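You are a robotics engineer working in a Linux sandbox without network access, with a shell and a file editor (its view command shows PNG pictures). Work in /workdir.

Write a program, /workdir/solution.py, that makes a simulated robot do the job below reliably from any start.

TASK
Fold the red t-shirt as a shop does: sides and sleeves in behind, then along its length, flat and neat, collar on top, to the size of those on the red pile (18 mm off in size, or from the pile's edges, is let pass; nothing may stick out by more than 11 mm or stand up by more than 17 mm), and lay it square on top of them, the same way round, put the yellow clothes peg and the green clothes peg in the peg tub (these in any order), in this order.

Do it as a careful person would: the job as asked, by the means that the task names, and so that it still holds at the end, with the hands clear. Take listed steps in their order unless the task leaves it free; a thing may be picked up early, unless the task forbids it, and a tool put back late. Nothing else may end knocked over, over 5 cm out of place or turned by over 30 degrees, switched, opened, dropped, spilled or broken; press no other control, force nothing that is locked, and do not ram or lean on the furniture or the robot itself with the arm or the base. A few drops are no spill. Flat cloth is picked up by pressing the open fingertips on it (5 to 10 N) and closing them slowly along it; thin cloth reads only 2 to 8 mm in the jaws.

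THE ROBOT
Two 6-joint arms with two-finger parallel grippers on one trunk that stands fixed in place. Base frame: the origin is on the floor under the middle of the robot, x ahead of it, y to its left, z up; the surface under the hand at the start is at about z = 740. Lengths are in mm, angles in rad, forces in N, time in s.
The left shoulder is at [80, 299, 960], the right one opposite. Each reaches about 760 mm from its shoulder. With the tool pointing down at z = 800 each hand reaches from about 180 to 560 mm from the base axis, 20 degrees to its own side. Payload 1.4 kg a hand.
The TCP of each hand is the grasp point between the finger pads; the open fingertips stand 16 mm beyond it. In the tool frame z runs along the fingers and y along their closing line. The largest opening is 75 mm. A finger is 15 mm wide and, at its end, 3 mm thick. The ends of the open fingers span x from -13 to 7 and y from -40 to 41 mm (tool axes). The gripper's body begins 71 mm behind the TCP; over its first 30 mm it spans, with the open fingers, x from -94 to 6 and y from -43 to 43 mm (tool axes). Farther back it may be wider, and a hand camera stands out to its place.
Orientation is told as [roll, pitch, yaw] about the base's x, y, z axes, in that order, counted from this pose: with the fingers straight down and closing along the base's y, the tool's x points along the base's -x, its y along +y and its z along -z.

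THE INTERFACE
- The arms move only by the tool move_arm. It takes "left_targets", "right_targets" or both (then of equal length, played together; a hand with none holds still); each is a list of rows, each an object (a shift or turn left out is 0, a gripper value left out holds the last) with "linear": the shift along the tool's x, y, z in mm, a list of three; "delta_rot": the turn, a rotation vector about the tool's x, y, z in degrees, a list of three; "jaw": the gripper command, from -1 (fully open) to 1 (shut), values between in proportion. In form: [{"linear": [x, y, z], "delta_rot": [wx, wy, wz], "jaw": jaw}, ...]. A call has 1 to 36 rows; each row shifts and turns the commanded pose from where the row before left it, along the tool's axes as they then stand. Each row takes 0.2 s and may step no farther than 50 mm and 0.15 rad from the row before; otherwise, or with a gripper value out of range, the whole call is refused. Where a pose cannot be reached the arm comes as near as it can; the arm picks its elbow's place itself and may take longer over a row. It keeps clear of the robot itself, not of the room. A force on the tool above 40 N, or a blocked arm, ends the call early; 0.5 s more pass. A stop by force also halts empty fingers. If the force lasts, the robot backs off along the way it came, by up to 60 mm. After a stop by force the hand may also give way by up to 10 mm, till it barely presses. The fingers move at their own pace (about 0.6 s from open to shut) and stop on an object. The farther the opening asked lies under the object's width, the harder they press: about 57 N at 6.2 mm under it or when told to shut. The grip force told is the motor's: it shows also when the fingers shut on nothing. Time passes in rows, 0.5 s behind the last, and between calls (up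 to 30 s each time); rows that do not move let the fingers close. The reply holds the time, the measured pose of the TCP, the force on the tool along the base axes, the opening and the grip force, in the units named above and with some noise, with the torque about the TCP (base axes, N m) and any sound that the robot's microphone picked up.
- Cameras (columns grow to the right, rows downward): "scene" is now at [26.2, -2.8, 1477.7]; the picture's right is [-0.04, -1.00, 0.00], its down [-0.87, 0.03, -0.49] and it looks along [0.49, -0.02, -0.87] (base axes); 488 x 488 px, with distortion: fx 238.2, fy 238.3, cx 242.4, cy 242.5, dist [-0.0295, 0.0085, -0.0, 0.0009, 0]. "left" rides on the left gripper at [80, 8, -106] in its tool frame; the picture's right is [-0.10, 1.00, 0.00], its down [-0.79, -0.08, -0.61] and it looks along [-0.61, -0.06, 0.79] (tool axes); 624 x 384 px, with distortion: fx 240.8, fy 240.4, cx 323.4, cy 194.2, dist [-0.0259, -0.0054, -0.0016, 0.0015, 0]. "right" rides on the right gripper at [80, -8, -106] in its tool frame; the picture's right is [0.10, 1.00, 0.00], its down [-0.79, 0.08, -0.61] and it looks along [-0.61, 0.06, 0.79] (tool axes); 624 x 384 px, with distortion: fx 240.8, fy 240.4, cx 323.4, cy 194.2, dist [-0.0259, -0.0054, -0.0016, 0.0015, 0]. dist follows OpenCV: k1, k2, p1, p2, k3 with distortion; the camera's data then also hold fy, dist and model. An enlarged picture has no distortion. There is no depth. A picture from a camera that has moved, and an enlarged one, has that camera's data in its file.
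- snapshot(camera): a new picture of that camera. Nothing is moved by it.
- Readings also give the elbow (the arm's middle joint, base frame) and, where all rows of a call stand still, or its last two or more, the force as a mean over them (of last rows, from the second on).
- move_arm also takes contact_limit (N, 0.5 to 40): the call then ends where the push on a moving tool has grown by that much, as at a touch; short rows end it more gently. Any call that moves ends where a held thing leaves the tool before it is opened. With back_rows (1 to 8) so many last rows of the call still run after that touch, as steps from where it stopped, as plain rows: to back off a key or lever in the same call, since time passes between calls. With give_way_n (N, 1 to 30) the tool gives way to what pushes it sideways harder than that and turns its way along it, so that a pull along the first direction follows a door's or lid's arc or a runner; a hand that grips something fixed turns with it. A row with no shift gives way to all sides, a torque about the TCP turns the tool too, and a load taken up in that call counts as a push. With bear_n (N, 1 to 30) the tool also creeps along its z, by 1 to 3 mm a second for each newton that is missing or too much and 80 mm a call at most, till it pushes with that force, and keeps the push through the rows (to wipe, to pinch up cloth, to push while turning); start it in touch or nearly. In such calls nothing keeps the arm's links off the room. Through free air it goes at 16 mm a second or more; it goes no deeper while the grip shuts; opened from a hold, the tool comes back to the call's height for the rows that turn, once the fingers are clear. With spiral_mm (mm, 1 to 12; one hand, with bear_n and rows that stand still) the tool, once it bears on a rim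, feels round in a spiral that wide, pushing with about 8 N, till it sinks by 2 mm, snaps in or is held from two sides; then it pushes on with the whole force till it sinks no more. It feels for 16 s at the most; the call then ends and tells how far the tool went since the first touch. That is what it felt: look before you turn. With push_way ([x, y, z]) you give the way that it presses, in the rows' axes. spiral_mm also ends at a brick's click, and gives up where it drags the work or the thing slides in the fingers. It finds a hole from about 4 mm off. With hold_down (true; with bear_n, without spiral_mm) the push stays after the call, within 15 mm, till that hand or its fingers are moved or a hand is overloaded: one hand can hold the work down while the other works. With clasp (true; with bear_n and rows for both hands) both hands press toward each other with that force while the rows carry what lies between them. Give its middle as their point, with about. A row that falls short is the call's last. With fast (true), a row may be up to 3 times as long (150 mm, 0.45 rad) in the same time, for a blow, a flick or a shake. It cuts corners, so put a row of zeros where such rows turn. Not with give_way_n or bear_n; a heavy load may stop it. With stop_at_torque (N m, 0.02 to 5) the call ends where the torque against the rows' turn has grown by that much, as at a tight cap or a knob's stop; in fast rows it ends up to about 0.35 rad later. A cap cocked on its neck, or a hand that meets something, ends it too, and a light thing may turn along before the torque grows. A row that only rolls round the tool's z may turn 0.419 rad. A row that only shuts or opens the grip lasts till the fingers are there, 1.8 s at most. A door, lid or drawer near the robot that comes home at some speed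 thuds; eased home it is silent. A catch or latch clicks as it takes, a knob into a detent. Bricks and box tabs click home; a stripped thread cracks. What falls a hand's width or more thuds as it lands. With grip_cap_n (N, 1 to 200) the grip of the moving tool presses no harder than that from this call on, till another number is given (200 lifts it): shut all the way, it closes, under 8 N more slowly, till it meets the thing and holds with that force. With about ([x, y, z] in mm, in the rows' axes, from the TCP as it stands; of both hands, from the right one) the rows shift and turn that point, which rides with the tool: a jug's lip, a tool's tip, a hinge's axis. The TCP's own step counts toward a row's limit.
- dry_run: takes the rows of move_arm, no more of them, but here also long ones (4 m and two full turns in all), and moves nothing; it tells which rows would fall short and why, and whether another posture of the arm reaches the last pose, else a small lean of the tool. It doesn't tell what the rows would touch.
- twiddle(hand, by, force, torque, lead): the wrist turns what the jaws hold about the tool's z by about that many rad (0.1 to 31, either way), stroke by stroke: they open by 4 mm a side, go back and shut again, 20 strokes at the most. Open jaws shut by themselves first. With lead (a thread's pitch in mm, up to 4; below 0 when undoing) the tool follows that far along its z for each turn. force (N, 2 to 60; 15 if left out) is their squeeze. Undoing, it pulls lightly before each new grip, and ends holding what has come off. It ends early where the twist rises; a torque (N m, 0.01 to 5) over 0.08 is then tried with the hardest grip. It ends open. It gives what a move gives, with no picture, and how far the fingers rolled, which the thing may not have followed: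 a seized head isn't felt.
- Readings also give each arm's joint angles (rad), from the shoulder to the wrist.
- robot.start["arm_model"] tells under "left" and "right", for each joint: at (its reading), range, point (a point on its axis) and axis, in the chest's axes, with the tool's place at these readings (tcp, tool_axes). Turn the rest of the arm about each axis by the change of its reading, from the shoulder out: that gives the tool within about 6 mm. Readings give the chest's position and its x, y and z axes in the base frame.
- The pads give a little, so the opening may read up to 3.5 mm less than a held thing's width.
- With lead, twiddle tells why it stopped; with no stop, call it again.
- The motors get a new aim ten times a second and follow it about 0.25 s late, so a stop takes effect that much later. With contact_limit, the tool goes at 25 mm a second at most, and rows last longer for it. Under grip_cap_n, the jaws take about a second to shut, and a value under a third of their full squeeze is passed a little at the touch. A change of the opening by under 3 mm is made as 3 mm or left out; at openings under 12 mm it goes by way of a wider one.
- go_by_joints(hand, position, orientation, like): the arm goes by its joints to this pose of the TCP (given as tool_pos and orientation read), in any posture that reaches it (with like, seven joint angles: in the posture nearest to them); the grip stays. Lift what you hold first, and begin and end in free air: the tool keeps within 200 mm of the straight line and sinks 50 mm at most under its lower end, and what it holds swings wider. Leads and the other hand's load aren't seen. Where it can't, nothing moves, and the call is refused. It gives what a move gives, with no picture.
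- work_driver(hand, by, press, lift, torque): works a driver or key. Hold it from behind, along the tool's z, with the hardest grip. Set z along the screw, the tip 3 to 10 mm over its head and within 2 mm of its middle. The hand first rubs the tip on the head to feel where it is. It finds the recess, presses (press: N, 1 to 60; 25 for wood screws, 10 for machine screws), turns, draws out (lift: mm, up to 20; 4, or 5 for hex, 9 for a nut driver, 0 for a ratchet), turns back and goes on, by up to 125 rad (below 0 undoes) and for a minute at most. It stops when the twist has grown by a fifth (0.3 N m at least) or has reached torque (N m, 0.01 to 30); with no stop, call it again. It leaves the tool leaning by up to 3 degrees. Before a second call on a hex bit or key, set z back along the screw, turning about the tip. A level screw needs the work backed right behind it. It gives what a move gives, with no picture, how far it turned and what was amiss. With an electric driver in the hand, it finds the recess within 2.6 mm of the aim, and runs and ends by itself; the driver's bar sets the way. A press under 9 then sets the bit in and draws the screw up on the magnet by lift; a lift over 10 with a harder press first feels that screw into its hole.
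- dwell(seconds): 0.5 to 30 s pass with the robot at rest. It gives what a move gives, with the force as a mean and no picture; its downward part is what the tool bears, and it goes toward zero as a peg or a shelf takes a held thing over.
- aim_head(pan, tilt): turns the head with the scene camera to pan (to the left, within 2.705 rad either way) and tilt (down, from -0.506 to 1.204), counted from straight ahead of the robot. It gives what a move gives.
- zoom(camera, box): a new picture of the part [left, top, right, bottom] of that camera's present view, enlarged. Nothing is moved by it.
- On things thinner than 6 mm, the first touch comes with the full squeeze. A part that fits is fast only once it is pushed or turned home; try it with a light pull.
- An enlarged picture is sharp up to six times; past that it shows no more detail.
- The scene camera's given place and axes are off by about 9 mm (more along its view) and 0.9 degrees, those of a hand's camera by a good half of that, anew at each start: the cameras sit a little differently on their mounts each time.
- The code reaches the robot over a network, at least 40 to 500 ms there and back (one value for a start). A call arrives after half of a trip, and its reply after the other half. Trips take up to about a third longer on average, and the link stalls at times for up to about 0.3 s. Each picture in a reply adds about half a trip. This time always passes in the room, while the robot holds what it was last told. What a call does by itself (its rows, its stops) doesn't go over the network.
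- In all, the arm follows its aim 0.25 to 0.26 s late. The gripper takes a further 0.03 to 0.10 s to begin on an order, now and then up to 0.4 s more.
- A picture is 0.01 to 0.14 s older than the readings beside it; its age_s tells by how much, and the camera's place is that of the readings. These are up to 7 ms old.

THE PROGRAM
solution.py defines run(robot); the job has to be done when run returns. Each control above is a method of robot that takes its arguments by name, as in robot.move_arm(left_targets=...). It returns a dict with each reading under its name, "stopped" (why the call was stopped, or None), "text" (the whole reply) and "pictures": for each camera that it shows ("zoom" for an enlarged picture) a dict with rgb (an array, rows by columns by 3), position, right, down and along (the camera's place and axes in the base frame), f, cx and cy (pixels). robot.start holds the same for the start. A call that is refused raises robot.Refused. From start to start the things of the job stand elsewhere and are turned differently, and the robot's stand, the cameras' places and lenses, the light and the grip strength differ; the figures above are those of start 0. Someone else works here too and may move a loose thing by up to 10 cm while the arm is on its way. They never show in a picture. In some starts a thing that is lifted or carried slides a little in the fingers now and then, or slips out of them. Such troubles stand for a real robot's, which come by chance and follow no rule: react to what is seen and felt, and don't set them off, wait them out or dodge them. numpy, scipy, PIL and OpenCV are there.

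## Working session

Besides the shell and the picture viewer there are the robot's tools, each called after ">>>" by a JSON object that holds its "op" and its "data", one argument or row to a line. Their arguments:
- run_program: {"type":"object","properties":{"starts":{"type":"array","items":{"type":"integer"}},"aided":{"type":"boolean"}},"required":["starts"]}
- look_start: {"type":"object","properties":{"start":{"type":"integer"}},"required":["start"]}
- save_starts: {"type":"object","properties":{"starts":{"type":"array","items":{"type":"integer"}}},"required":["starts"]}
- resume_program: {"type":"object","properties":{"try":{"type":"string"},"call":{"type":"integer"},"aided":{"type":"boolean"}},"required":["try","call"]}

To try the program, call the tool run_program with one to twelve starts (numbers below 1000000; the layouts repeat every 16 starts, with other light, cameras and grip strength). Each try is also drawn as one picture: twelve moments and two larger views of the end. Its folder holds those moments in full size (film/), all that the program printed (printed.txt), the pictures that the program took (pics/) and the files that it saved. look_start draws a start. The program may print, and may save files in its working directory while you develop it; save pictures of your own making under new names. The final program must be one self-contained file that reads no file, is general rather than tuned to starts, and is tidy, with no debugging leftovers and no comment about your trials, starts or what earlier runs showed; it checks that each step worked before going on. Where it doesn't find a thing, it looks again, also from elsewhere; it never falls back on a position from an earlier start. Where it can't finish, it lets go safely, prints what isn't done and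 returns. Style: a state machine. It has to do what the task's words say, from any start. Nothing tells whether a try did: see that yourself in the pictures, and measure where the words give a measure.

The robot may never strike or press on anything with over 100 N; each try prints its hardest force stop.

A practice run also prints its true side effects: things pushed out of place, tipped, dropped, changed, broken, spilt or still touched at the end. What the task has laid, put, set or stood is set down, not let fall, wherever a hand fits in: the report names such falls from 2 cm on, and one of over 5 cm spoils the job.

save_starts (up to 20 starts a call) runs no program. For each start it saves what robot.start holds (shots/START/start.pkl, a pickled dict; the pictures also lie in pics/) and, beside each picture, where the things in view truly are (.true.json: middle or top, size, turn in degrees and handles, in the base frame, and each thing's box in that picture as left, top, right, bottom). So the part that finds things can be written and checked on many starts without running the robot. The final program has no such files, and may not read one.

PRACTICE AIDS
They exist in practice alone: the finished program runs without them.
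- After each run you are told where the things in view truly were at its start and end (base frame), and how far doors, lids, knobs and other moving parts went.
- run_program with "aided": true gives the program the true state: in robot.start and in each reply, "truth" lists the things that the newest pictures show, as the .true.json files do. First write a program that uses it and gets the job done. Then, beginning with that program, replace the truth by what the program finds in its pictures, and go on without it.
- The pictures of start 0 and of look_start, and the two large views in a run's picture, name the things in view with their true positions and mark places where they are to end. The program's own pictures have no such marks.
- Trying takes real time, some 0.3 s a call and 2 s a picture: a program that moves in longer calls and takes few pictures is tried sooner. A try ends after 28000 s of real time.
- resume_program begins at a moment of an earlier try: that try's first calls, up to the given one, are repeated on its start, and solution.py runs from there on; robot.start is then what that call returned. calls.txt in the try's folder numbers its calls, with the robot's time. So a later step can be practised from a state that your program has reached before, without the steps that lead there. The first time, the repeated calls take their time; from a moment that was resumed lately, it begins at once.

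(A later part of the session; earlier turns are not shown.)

```bash
cd /workdir; ls; ls dev; wc -l dev/*.py
```

```text
dev
pics
runs
shots
solution.py
start0
cal.py
cal2.pkl
cal2.py
cal3.py
cal4.py
devlog.py
e1.py
e2.py
e3.py
e4.py
fake.py
kin.py
lib0.py
lib1.py
mont.py
p1_core.py
rect.py
t_cal.py
t_fake.py
t_ik.py
t_reach.py
tmpl.py
   69 dev/cal.py
   64 dev/cal2.py
   41 dev/cal3.py
   25 dev/cal4.py
   39 dev/devlog.py
   51 dev/e1.py
  105 dev/e2.py
   18 dev/e3.py
  106 dev/e4.py
   26 dev/fake.py
   20 dev/kin.py
   49 dev/lib0.py
   28 dev/lib1.py
   15 dev/mont.py
  623 dev/p1_core.py
   23 dev/rect.py
   23 dev/t_cal.py
   16 dev/t_fake.py
   15 dev/t_ik.py
   16 dev/t_reach.py
   21 dev/tmpl.py
 1393 total
```

```bash
cd /workdir; cat dev/p1_core.py
```

```text
"""Folds the red t-shirt, lays it on the pile, then puts the two clothes pegs in the tub."""
import cv2
import numpy as np
from scipy.optimize import least_squares
from scipy.spatial import cKDTree
from scipy.spatial.transform import Rotation

# Lengths are in mm, angles in rad, forces in N.
TABLE = 740.0
CLOTH = TABLE + 2.5
SIDES = ("left", "right")
UP = np.array([0.0, 0.0, 1.0])


class Trouble(Exception):
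    """A step did not work."""


# ---------------------------------------------------------------- geometry

def unit(v):
    v = np.asarray(v, float)
    return v / np.linalg.norm(v)


def heading(angle):
    return np.array([np.cos(angle), np.sin(angle)])


def bearing(v):
    return float(np.arctan2(v[1], v[0]))


def wrap(angle):
    return (angle + np.pi) % (2 * np.pi) - np.pi


def at(xy, z):
    return np.array([xy[0], xy[1], z], float)


def skew(a):
    return np.array([[0, -a[2], a[1]], [a[2], 0, -a[0]], [-a[1], a[0], 0]], float)


def turn(vector):
    return cv2.Rodrigues(np.asarray(vector, float))[0]


def turn_vector(matrix):
    return Rotation.from_matrix(matrix).as_rotvec()


def dot(a, b):
    return (a * b).sum(axis=-1)


def cross(a, b):
    return a[..., [1, 2, 0]] * b[..., [2, 0, 1]] - a[..., [2, 0, 1]] * b[..., [1, 2, 0]]


def attitude(yaw, pitch=0.0, lean=0.0):
    """Tool axes: the hand camera faces `yaw`; the fingers are tipped that way by `pitch`, and to its left by `lean`."""
    return turn([0, 0, yaw]) @ turn([lean, 0, 0]) @ turn([0, -pitch, 0]) @ np.diag([-1.0, 1.0, -1.0])


def blend(a, b, t):
    """The pose at fraction t of the way from pose a to pose b."""
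    return a[0] + t * (b[0] - a[0]), a[1] @ turn(t * turn_vector(a[1].T @ b[1]))


def stride(a, b):
    return np.linalg.norm(b[0] - a[0]), np.linalg.norm(turn_vector(a[1].T @ b[1]))


class Frame:
    """A place and a direction on the table; u runs along the direction and v to its left."""

    def __init__(self, origin, angle):
        self.origin, self.angle = np.array(origin[:2], float), float(angle)
        self.axes = np.array([heading(angle), heading(angle + np.pi / 2)])

    def world(self, uv):
        return np.asarray(uv, float) @ self.axes + self.origin

    def local(self, xy):
        return (np.asarray(xy, float)[..., :2] - self.origin) @ self.axes.T


# ---------------------------------------------------------------- arms

JOINTS = [0, 1, 3, 4, 5, 6]
FRICTION = np.radians([0.4, 0.3, 0.92, 0.95, 0.78, 0.74])
SHOULDER_FRICTION = np.radians([0, 0.12, 0, 0, 0, 0])
STIFFNESS = np.array([80.0, 80.0, 80.0, 10.0, 10.0, 10.0])
FLEX = np.array([0.06, 0.15, 0.55])
TIP = np.array([0.0, 0.0, 16.0])
OPEN = 75.0
SHOULDER_OUT, UPPER_ARM, FOREARM, FOREARM_BENT, WRIST, HAND, HAND_BENT = 20.0, 264.0, 252.3, 0.2404, 74.0, 182.4, 44.0


class Arm:
    """One arm: its joints as read and as commanded, and how its true pose differs from the readings."""

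    def __init__(self, side, start):
        model = start["arm_model"][side]
        chest = np.array(start["chest position"])
        self.side = side
        self.zero = np.array(model["at"])[JOINTS]
        self.points = np.array(model["point"])[JOINTS] + chest
        self.axes = np.array([unit(model["axis"][j]) for j in JOINTS])
        self.skews = [(skew(a), skew(a) @ skew(a)) for a in self.axes]
        self.limits = np.array(model["range"])[JOINTS] + [0.07, -0.07]
        self.limits[2, 0] = FOREARM_BENT + 0.3
        self.tcp = np.array(model["tcp"]) + chest
        self.tool = Rotation.from_matrix(np.array(model["tool_axes"]).T).as_matrix()
        self.base = self.points[0, :2]
        self.offset, self.flex = np.zeros(6), FLEX.copy()
        picture = start["pictures"][side]
        self.eye = self.tool.T @ (picture["position"] - self.tcp)
        self.eye_axes = self.tool.T @ camera_axes(picture)
        self.read(start)
        self.rest()

    def read(self, reply):
        self.joints = np.array(reply[self.side + "_joint angles"])[JOINTS]
        self.width = reply[self.side + "_width"]
        self.force = np.array(reply[self.side + "_wrist_force"])

    def rest(self):
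        """Takes the arm's present readings for what it was last told."""
        self.aim, self.command = self.joints, self.chain(self.joints)[:2]

    def chain(self, q):
        """TCP, tool axes, joint points and joint axes of the rigid arm."""
        spin, shift = np.eye(3), np.zeros(3)
        points, axes = np.empty((6, 3)), np.empty((6, 3))
        for j, angle in enumerate(q - self.zero):
            points[j], axes[j] = spin @ self.points[j] + shift, spin @ self.axes[j]
            spin = spin @ (np.eye(3) + np.sin(angle) * self.skews[j][0] + (1 - np.cos(angle)) * self.skews[j][1])
            shift = points[j] - spin @ self.points[j]
        return spin @ self.tcp + shift, spin @ self.tool, points, axes

    def unchain(self, point, tools):
        """Elbow-up joint angles of the rigid arm that put the fingertips at a point, for each of some attitudes."""
        x, z, sign = tools[..., 0], tools[..., 2], self.axes[0, 2]
        wrist = point - HAND_BENT * x - HAND * z - at(self.base, self.points[1, 2])
        facing = np.arctan2(wrist[:, 1], wrist[:, 0])
        out = np.c_[np.cos(facing), np.sin(facing), np.zeros(len(x))]
        tilt = np.arctan2(dot(z, out), -z[:, 2])
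        level = -np.cos(tilt)[:, None] * out - np.sin(tilt)[:, None] * UP
        far, high = dot(wrist, out) - SHOULDER_OUT - WRIST * np.sin(tilt), wrist[:, 2] + WRIST * np.cos(tilt)
        elbow = np.arccos(np.clip((far ** 2 + high ** 2 - UPPER_ARM ** 2 - FOREARM ** 2)
                                  / (2 * UPPER_ARM * FOREARM), -1, 1))
        shoulder = np.arctan2(far, high) - np.arctan2(FOREARM * np.sin(elbow), UPPER_ARM + FOREARM * np.cos(elbow))
        return np.c_[sign * facing, shoulder, elbow + FOREARM_BENT, np.pi - tilt - shoulder - elbow - FOREARM_BENT,
                     np.pi / 2 - sign * np.arcsin(dot(z, cross(UP, out))),
                     sign * np.arctan2(dot(x, cross(z, level)), dot(x, level))]

    def weight(self, q):
        """Torque of the arm's own weight about the shoulder, elbow and wrist, in N m."""
        tcp, tool, points, axes = self.chain(q)
        centres = np.array([(points[1] + points[2]) / 2, (points[2] + points[3]) / 2, points[3], points[4],
                            tcp + tool @ [-35, 0, -100]])
        masses = np.array([1.2, 1.0, 0.45, 0.4, 0.8]) * 9.81e-3
        return np.array([masses[j - 1:] @ cross(centres[j - 1:] - points[j], -UP) @ axes[j] for j in (1, 2, 3)])

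    def bend(self, q):
        """True joint angles less the read ones."""
        return self.offset + np.radians(np.r_[0, self.flex * self.weight(q), 0, 0])

    def friction(self, q):
        """How far a turning joint trails its command."""
        return FRICTION + SHOULDER_FRICTION * abs(self.weight(q)[0])

    def give(self, q, force):
        """How far the soft joints must be commanded beyond q for the fingertips to press down with a force."""
        tcp, tool, points, axes = self.chain(q)
        return cross(axes, tcp + tool @ TIP - points) @ -UP * force / 1000 / STIFFNESS

    def pose(self, q=None):
        """True pose of the point between the fingertips, at the present joint readings unless others are given."""
        q = self.joints if q is None else q
        tcp, tool = self.chain(q + self.bend(q))[:2]
        return tcp + tool @ TIP, tool

    def goal(self):
        return self.pose(self.aim)

    def outward(self, point):
        return bearing(point[:2] - self.base)

    def solve(self, pose, yield_by=0.0, about=None):
        """Joint readings that bring the fingertips to a pose, or None.

        The hand tips outward (or about a given axis) as far as reaching the point needs, by yield_by at most.
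        """
        point, tool = pose
        axis = at(heading(self.outward(point) - np.pi / 2), 0) if about is None else about
        tips = np.arange(0, yield_by + 0.01, 0.015)
        angles = self.unchain(point, Rotation.from_rotvec(tips[:, None] * axis).as_matrix() @ tool)
        chosen = angles[0]
        for _ in range(2):
            readings = angles - self.bend(chosen)
            good = ((readings > self.limits[:, 0]) & (readings < self.limits[:, 1])).all(axis=1)
            good &= angles[:, 2] > self.limits[2, 0]
            if not good.any():
                return None
            chosen = readings[np.argmax(good)]
        return chosen

    def reach(self, pose, yield_by=0.0):
        q = self.solve(pose, yield_by)
        if q is None:
            raise Trouble(f"the {self.side} hand cannot reach {np.round(pose[0])}")
        return q


class Body:
    """Moves the arms along true poses, making up for the joints' friction."""

    def __init__(self, robot):
        self.robot = robot
        self.arms = {side: Arm(side, robot.start) for side in SIDES}

    def take(self, reply):
        for arm in self.arms.values():
            arm.read(reply)
        return reply

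    def wait(self, seconds):
        return self.take(self.robot.dwell(seconds=seconds))

    def send(self, tracks, widths=None, **options):
        """Commands joint tracks of equal length as rows, with an opening for each row if given."""
        poses = {s: [self.arms[s].command] + [self.arms[s].chain(q)[:2] for q in tracks[s]] for s in tracks}
        rows, reached = {s: [] for s in tracks}, {s: [] for s in tracks}
        for i in range(len(next(iter(tracks.values())))):
            strides = [stride(poses[s][i], poses[s][i + 1]) for s in tracks]
            parts = int(max(max(length / 49, angle / 0.147) for length, angle in strides)) + 1
            for s in tracks:
                before = poses[s][i]
                for k in range(1, parts + 1):
                    after = blend(poses[s][i], poses[s][i + 1], k / parts)
                    row = {"linear": (before[1].T @ (after[0] - before[0])).tolist(),
                           "delta_rot": np.degrees(turn_vector(before[1].T @ after[1])).tolist()}
                    if widths and s in widths:
                        row["jaw"] = jaw(widths[s][i])
                    rows[s].append(row)
                    reached[s].append(after)
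                    before = after
        total = len(next(iter(rows.values())))
        for first in range(0, total, 36):
            targets = {s + "_targets": rows[s][first:first + 36] for s in tracks}
            verdict = self.robot.dry_run(**targets)["text"]
            if "fall short" in verdict:
                if first:
                    for s in tracks:
                        self.arms[s].aim = self.arms[s].joints
                raise Trouble(verdict)
            reply = self.take(self.robot.move_arm(**targets, **options))
            for s in tracks:
                self.arms[s].command = reached[s][min(first + 36, total) - 1]
            if reply["stopped"] or "out of reach" in reply["text"]:
                for s in tracks:
                    self.arms[s].rest()
                raise Trouble(reply["stopped"] or "a hand could not go all the way")
        return reply

    def run(self, tracks, widths=None, settle=True, **options):
        """Runs joint tracks, each joint commanded ahead by its friction for as long as it turns."""
        commands = {}
        for side, track in tracks.items():
            arm = self.arms[side]
            steps = np.diff([arm.joints] + list(track), axis=0)
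            commands[side] = [q + arm.friction(q) * np.clip(step / 0.003, -1, 1) for q, step in zip(track, steps)]
            commands[side] += [commands[side][-1], track[-1]] if settle else [track[-1]]
        reply = self.send(commands, {s: list(w) + [w[-1]] * 2 for s, w in (widths or {}).items()}, **options)
        for side, track in tracks.items():
            self.arms[side].aim = track[-1]
        return reply

    def follow(self, paths, widths=None, yield_by=1.8, **options):
        """Takes the fingertips through poses, one a row. Where a pose is out of reach, the attitude gives."""
        tracks = {s: [self.arms[s].reach(pose, yield_by) for pose in paths[s]] for s in paths}
        return self.run(tracks, widths, **options)

    def glide(self, goals, step=25.0, widths=None, **options):
        """Straight lines to poses."""
        starts = {side: self.arms[side].goal() for side in goals}
        strides = [stride(starts[side], goals[side]) for side in goals]
        count = int(max(max(length / step, angle / 0.09) for length, angle in strides)) + 1
        paths = {s: [blend(starts[s], goals[s], (i + 1) / count) for i in range(count)] for s in goals}
        return self.follow(paths, {s: [w] * count for s, w in (widths or {}).items()}, **options)

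    def travel(self, goals, widths=None, **options):
        """Goes through free air by the joints, arching where the hand would dip on the way."""
        ends, count = {}, 1
        for side, goal in goals.items():
            arm = self.arms[side]
            ends[side] = arm.reach(goal, 1.0)
            length, angle = stride(arm.goal(), goal)
            count = max(count, int(max(length / 38, angle / 0.11, np.abs(ends[side] - arm.aim).max() / 0.12)) + 1)
        tracks = {}
        for side, goal in goals.items():
            arm, tracks[side] = self.arms[side], []
            floor = min(arm.goal()[0][2], goal[0][2])
            for i in range(1, count + 1):
                q = arm.aim + (ends[side] - arm.aim) * i / count
                point, tool = arm.pose(q)
                raised = arm.solve((at(point, floor), tool), 1.0) if point[2] < floor - 3 else None
                tracks[side].append(q if raised is None else raised)
        return self.run(tracks, {s: [w] * count for s, w in (widths or {}).items()}, **options)

    def grip(self, widths, **options):
        """Sets the openings, row by row, and leaves the arms as they are."""
        return self.take(self.robot.move_arm(
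            **{s + "_targets": [{"jaw": jaw(w)} for w in widths[s]] for s in widths}, **options))


def jaw(width):
    return float(np.clip(1 - 2 * width / OPEN, -1, 1))


# ---------------------------------------------------------------- cameras

def camera_axes(picture):
    return Rotation.from_matrix(np.array([picture["right"], picture["down"], picture["along"]]).T).as_matrix()


class View:
    """A picture with the true place and axes of its camera."""

    def __init__(self, picture, place, axes):
        self.rgb, self.place, self.axes = picture["rgb"], place, axes
        self.focus = np.array([picture["f"], picture.get("fy", picture["f"])], float)
        self.centre = np.array([picture["cx"], picture["cy"]], float)
        self.lens = np.array(picture.get("dist", np.zeros(5)), float)

    def project(self, points):
        local = (np.asarray(points, float) - self.place) @ self.axes
        depth = np.maximum(local[..., 2], 1e-3)
        x, y = local[..., 0] / depth, local[..., 1] / depth
        k1, k2, p1, p2, k3 = self.lens
        r = np.minimum(x * x + y * y, 3.0)
< truncated 47 characters >
        bent = np.stack([x * gain + 2 * p1 * x * y + p2 * (r + 2 * x * x),
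                         y * gain + p1 * (r + 2 * y * y) + 2 * p2 * x * y], -1)
        return bent * self.focus + self.centre

    def sights(self, pixels):
        """Lines of sight in the camera's own axes."""
        flat = ((np.asarray(pixels, float).reshape(-1, 2) - self.centre) / self.focus)[:, None]
        flat = cv2.undistortPointsIter(flat, np.eye(3), self.lens, None, None, (3, 20, 1e-7))[:, 0]
        return np.c_[flat, np.ones(len(flat))]

    def onto(self, pixels, z):
        rays = self.sights(pixels) @ self.axes.T
        return self.place[:2] + rays[:, :2] * ((z - self.place[2]) / np.minimum(rays[:, 2], -1e-3))[:, None]

    def plan(self, frame, us, vs, z):
        """The picture as seen from above on the level z: rows are the u and columns the v of a frame."""
        grid = frame.world(np.stack(np.meshgrid(us, vs, indexing="ij"), -1))
        pixels = self.project(np.dstack([grid, np.full(grid.shape[:2], z)])).astype(np.float32)
        return cv2.remap(self.rgb, pixels[..., 0], pixels[..., 1], cv2.INTER_LINEAR)


def channels(rgb, blur=0.7):
    return cv2.split(cv2.GaussianBlur(rgb.astype(np.float32), (0, 0), blur))


def is_red(rgb):
    r, g, b = channels(rgb)
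    return (g < 0.62 * r) & (b < 0.62 * r) & (b > 0.45 * g) & (r > 45)


def red_edges(rgb):
    """Pixels, to a fraction, where red meets something lighter."""
    r, g, _ = channels(rgb)
    level = g - 0.65 * r
    dark = cv2.dilate((r < 70).astype(np.uint8), np.ones((3, 3))) > 0
    found = []
    for down, right in ((1, 0), (0, 1)):
        a, b = level[:level.shape[0] - down, :level.shape[1] - right], level[down:, right:]
        rows, cols = np.nonzero((a * b < 0) & (np.abs(a - b) > 5) & ~dark[:a.shape[0], :a.shape[1]])
        t = a[rows, cols] / (a[rows, cols] - b[rows, cols])
        found.append(np.c_[cols + t * right, rows + t * down])
    return np.vstack(found)


# ---------------------------------------------------------------- the shirt's pattern and calibration on it

# u runs from the hem to the collar, v from the middle to one side.
HALF_SHIRT = np.array([[0, 182], [295, 182], [281, 220], [379, 281], [388, 274.5], [429, 206], [457, 152],
                       [487, 73], [499, 57], [488, 35]], float)
SHIRT = np.vstack([HALF_SHIRT, [[483.5, 0]], HALF_SHIRT[::-1] * [1, -1]])
PRINT = np.array([[291, -42.5], [291, 42.5], [377, 42.5], [377, -42.5]])
FINGER_ENDS = np.array([[3.2, -38.6, 16.0], [3.2, 38.6, 16.0]])


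class Outline:
    """Closed lines on the table, as close points with their normals."""

    def __init__(self, polygons, keep=None):
        points, normals = [], []
        for polygon in polygons:
            for a, b in zip(polygon, np.roll(polygon, -1, axis=0)):
                count = int(np.linalg.norm(b - a) / 1.5) + 1
                points.append(a + (b - a) * (np.arange(count)[:, None] + 0.5) / count)
                normals.append(np.tile(unit(b - a)[::-1] * [1, -1], (count, 1)))
        self.points, self.normals = np.vstack(points), np.vstack(normals)
        if keep:
            kept = keep(*self.points.T)
            self.points, self.normals = self.points[kept], self.normals[kept]
        self.tree = cKDTree(self.points)


def register(view, outline, pivot, spread, scales, start=None):
    """The shift and the turn about a pivot that make a camera see the cloth's edges on an outline.

    Returns them (mm, degrees), the number of edge pixels that fit, and the information matrix.
    """
    pixels = red_edges(view.rgb)
    x = np.zeros(6) if start is None else np.array(start, float)
    if len(pixels) < 30:
        return x, 0, np.zeros((6, 6))
    sights = view.sights(pixels) @ view.axes.T
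    prior = np.diag(np.repeat(spread, 3) ** -2.0)
    for scale in scales:
        spin = turn(np.radians(x[3:]))
        place, rays = pivot + spin @ (view.place - pivot) + x[:3], sights @ spin.T
        rays = rays[rays[:, 2] < -0.15]
        spots = place + rays * ((CLOTH - place[2]) / rays[:, 2])[:, None]
        gap, nearest = outline.tree.query(spots[:, :2])
        normals = outline.normals[nearest]
        planes = np.c_[normals, -(normals * rays[:, :2]).sum(axis=1) / rays[:, 2]]
        per_mm = view.focus[0] * rays[:, 2] / (CLOTH - place[2]) / np.linalg.norm(planes, axis=1)
        errors = ((spots[:, :2] - outline.points[nearest]) * normals).sum(axis=1) * per_mm
        slopes = np.c_[planes, np.radians(cross(spots - pivot - x[:3], planes))] * per_mm[:, None]
        weights = (gap * per_mm < 5 * scale) / (scale ** 2 + errors ** 2) / 12
        information = (slopes.T * weights) @ slopes
        x = x - np.linalg.solve(information + prior, (slopes.T * weights) @ errors + prior @ x)
    return x, int((gap * per_mm < 1.5).sum()), information


COARSE = [25, 20, 16, 12, 10, 8, 6, 5, 4, 3, 2, 2, 1.5, 1, 1, 0.8, 0.8]


def finger_pixels(pictures, expected):
    """Where the two open fingertips show in a hand camera: the tops of what stays dark in all its pictures."""
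    light = np.percentile([p["rgb"].max(axis=2) for p in pictures], 75, axis=0).astype(np.float32)
    found = []
    for u, v in np.round(expected).astype(int):
        patch = cv2.resize(light[v - 30:v + 45, u - 30:u + 30], None, fx=4, fy=4, interpolation=cv2.INTER_LINEAR)
        dark = patch < (np.percentile(patch, 4) + np.median(patch[:60])) / 2
        count, labels, stats, _ = cv2.connectedComponentsWithStats(dark.astype(np.uint8))
        if count < 2:
            return expected
        rows, cols = np.nonzero(labels == 1 + np.argmax(stats[1:, cv2.CC_STAT_AREA]))
        top = rows < rows.min() + 8
        found.append([u - 30 + (cols[top].mean() - 1.5) / 4, v - 30 + (rows.min() - 2) / 4])
    return np.array(found)


class Eyes:
    """The cameras, and the calibration that puts them and the two arms in one frame."""

    def __init__(self, body):
        self.body, self.robot = body, body.robot
        self.shift, self.spin = np.zeros(3), np.eye(3)
        self.whole = None

    def scene_view(self, picture):
        axes = camera_axes(picture)
        return View(picture, picture["position"] + axes @ self.shift, axes @ self.spin)

    def aim(self, pan, tilt):
        self.body.take(self.robot.aim_head(pan=pan, tilt=tilt))
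        return self.scene()

    def scene(self):
        self.whole = self.scene_view(self.robot.snapshot(camera="scene")["pictures"]["scene"])
        return self.whole

    def close_up(self, points, margin=30.0):
        """An enlarged scene picture of the part of the table that holds some points."""
        corners = [at(p + np.array(d) * margin, z) for p in np.asarray(points, float)[:, :2]
                   for d in ((1, 1), (1, -1), (-1, 1), (-1, -1)) for z in (TABLE, TABLE + 50)]
        pixels = self.whole.project(corners)
        size = np.array(self.whole.rgb.shape[1::-1]) - 1
        half = min(max(np.ptp(pixels, axis=0).max() / 2, 42), size.min() / 2)
        middle = np.clip((pixels.min(axis=0) + pixels.max(axis=0)) / 2, half, size - half)
        box = [int(v) for v in np.r_[middle - half, middle + half]]
        return self.scene_view(self.robot.zoom(camera="scene", box=box)["pictures"]["zoom"])

    def hand_picture(self, side):
        return self.robot.snapshot(camera=side)["pictures"][side]

    def hand_view(self, side, picture=None, joints=None):
        arm = self.body.arms[side]
        tip, tool = arm.pose(joints)
        picture = self.hand_picture(side) if picture is None else picture
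        return View(picture, tip + tool @ (arm.eye - TIP), tool @ arm.eye_axes)

    def fit_scene(self, view, shirt):
        """Corrects the scene camera so that it sees the flat shirt at a given place."""
        outline = Outline([shirt.world(SHIRT), shirt.world(PRINT)])
        x, fitting, _ = register(view, outline, view.place, (10.0, 1.0), COARSE)
        given = view.axes @ self.spin.T
        self.shift = self.shift + given.T @ x[:3]
        view.place, view.axes = view.place + x[:3], turn(np.radians(x[3:])) @ view.axes
        self.spin = given.T @ view.axes
        return fitting

    def fit_mount(self, side, pictures):
        """Places a hand camera by where it sees its own open fingertips."""
        arm = self.body.arms[side]
        view = View(pictures[0], arm.eye, arm.eye_axes)
        rays = view.sights(finger_pixels(pictures, view.project(FINGER_ENDS))) @ arm.eye_axes.T
        depths = np.linalg.lstsq(np.c_[-rays[0], rays[1]], FINGER_ENDS[1] - FINGER_ENDS[0], rcond=None)[0]
        eye = FINGER_ENDS.mean(axis=0) - (rays * depths[:, None]).mean(axis=0)
        if np.linalg.norm(eye - arm.eye) < 32:
            arm.eye = eye

    def fit_arms(self, shots, shirt):
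        """Fits the joints' errors and the shirt's place to hand pictures of the flat shirt.

        shots holds (side, joint readings, picture). Returns the shirt's place and each picture's misfit in mm.
        """
        arms, seen = self.body.arms, shirt
        mounts = {side: (arm.eye.copy(), arm.eye_axes.copy()) for side, arm in arms.items()}
        spread = np.r_[[1.0, 1.5, 1.5, 2.5, 2.5, 2.5], [0.06, 0.2, 0.5], [0.6] * 3]
        spread = np.r_[spread, spread, 15.0, 15.0, 1.0]
        x, scatter = np.zeros(27), np.diag([1.8] * 3 + [0.3] * 3) ** 2
        for wide in (True, False, False):
            outline, equations = Outline([shirt.world(SHIRT), shirt.world(PRINT)]), []
            for side, joints, picture in shots:
                arm, view = arms[side], self.hand_view(side, picture, joints)
                tip, tool = arm.pose(joints)
                starts = [np.zeros(6)] + ([np.r_[0, 0, 0, 4 * d] for d in np.vstack([np.eye(3), -np.eye(3)])] * wide)
                fits = [register(view, outline, tip, (15.0, 4.0), COARSE[0 if wide else 4:], s) for s in starts]
                change, fitting, information = max(fits, key=lambda fit: fit[1])
                _, _, points, axes = arm.chain(joints + arm.bend(joints))
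                by_joint = np.c_[np.radians(cross(axes, tip - points)), axes].T
                slopes, first = np.zeros((6, 27)), 12 * SIDES.index(side)
                slopes[:, first:first + 12] = np.c_[by_joint, by_joint[:, 1:4] * arm.weight(joints),
                                                    np.vstack([np.zeros((3, 3)), tool])]
                slopes[:2, 24:26] = -np.eye(2)
                slopes[:, 26] = -np.r_[np.radians(cross(UP, tip - at(shirt.origin, 0))), UP]
                noise = np.linalg.inv(information + 1e-4 * np.eye(6)) + scatter * (1 if fitting > 150 else 100)
                equations.append((np.linalg.inv(np.linalg.cholesky(noise)), slopes, change + slopes @ x))
            trust = np.ones(len(equations))
            for _ in range(8):
                rows = np.vstack([t * w @ s for t, (w, s, _) in zip(trust, equations)] + [np.diag(1 / spread)])
                sides = np.concatenate([t * w @ c for t, (w, _, c) in zip(trust, equations)] + [np.zeros(27)])
                x = np.linalg.lstsq(rows, sides, rcond=None)[0]
                trust = np.array([(1 + np.sum((w @ (s @ x - c)) ** 2) / 12) ** -0.5 for w, s, c in equations])
            for side, values in zip(SIDES, x[:24].reshape(2, 12)):
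                arm, spin = arms[side], turn(np.radians(values[9:]))
                arm.offset, arm.flex = np.radians(values[:6]), FLEX + values[6:9]
                arm.eye, arm.eye_axes = TIP + spin @ (mounts[side][0] - TIP), spin @ mounts[side][1]
            shirt = Frame(seen.origin + x[24:26], seen.angle + np.radians(x[26]))
        return shirt, np.array([np.linalg.norm((s @ x - c)[:3]) for _, s, c in equations])


def survey_poses(arm, shirt, corner, far_corner, count):
    """Varied poses over a part of the table from which the hand's camera sees much of the shirt's outline."""
    chance = np.random.default_rng(7)
    marks = Outline([shirt.world(SHIRT), shirt.world(PRINT)]).points[::12]
    marks = np.c_[marks, np.full(len(marks), CLOTH)]
    poses = []
    for k in range(count):
        share = np.array([k * 0.618 % 1, (k + 0.5) / count])
        point = at(corner + share * np.subtract(far_corner, corner), TABLE + (280 if k % 4 == 2 else 100))
        options = []
        for _ in range(6):
            yaw = arm.outward(point) + chance.uniform(-1.3, 1.3)
            q = arm.solve((point, attitude(yaw, *chance.uniform(-0.2, 0.2, 2))), 0.75)
            if q is not None:
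                tool = arm.pose(q)[1]
                local = (marks - point - tool @ (arm.eye - TIP)) @ tool @ arm.eye_axes
                flat = local[:, :2] / np.maximum(local[:, 2:], 1)
                seen = flat[(np.abs(flat[:, 0]) < 1.2) & (flat[:, 1] > -0.72) & (flat[:, 1] < -0.05)]
                if len(seen) > 8:
                    options.append((np.linalg.det(np.cov(seen.T)) * len(seen), (point, tool)))
        if options:
            poses.append(max(options, key=lambda option: option[0])[1])
    return sorted(poses, key=lambda pose: bearing(-pose[1][:2, 0]))


def fit_pattern(view, outline, guesses):
    """The frame, near one of the guesses, in which the cloth's edges lie on an outline; and the share of it seen."""
    edges, best = view.onto(red_edges(view.rgb), CLOTH), (0.0, guesses[0])
    tree = cKDTree(edges)
    marks, normals = outline.points[::3], outline.normals[::3]
    for frame in guesses:
        for scale in COARSE:
            gap, nearest = tree.query(frame.world(marks))
            errors = dot(frame.local(edges[nearest]) - marks, normals)
            slopes = np.c_[normals, marks[:, 0] * normals[:, 1] - marks[:, 1] * normals[:, 0]]
            weighted = slopes.T / ((1.5 * scale) ** 2 + gap ** 2) * (gap < 5 * scale)
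            change = np.linalg.solve(weighted @ slopes + 1e-6 * np.eye(3), weighted @ errors)
            frame = Frame(frame.world(change[:2]), frame.angle + change[2])
        best = max(best, (float(np.mean(gap < 3)), frame), key=lambda fit: fit[0])
    return best[1], best[0]


def find_flat_shirt(view):
    """The place of the spread shirt (origin in the middle of the hem, u toward the collar), or None."""
    cell, reach = 6.0, 60
    xs, ys = np.arange(-100, 1100, cell), np.arange(-1000, 700, cell)
    red = is_red(view.plan(Frame((0, 0), 0), xs, ys, CLOTH)).astype(np.float32)
    best = (0.0, None)
    for angle in np.radians(np.arange(-180, 180, 4)):
        shape = np.zeros((2 * reach + 1,) * 2, np.float32)
        corners = Frame((0, 0), angle).world(SHIRT - [250, 0]) / cell + reach
        cv2.fillPoly(shape, [np.round(corners[:, ::-1]).astype(np.int32)], 1.0)
        weights = 1.5 * shape - 0.5 * cv2.dilate(shape, np.ones((9, 9)))
        _, score, _, (col, row) = cv2.minMaxLoc(cv2.matchTemplate(red, weights, cv2.TM_CCORR))
        middle = np.array([xs[row + reach], ys[col + reach]])
        best = max(best, (score / shape.sum(), Frame(middle - 250 * heading(angle), angle)), key=lambda b: b[0])
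    return best[1] if best[0] > 0.7 else None
```

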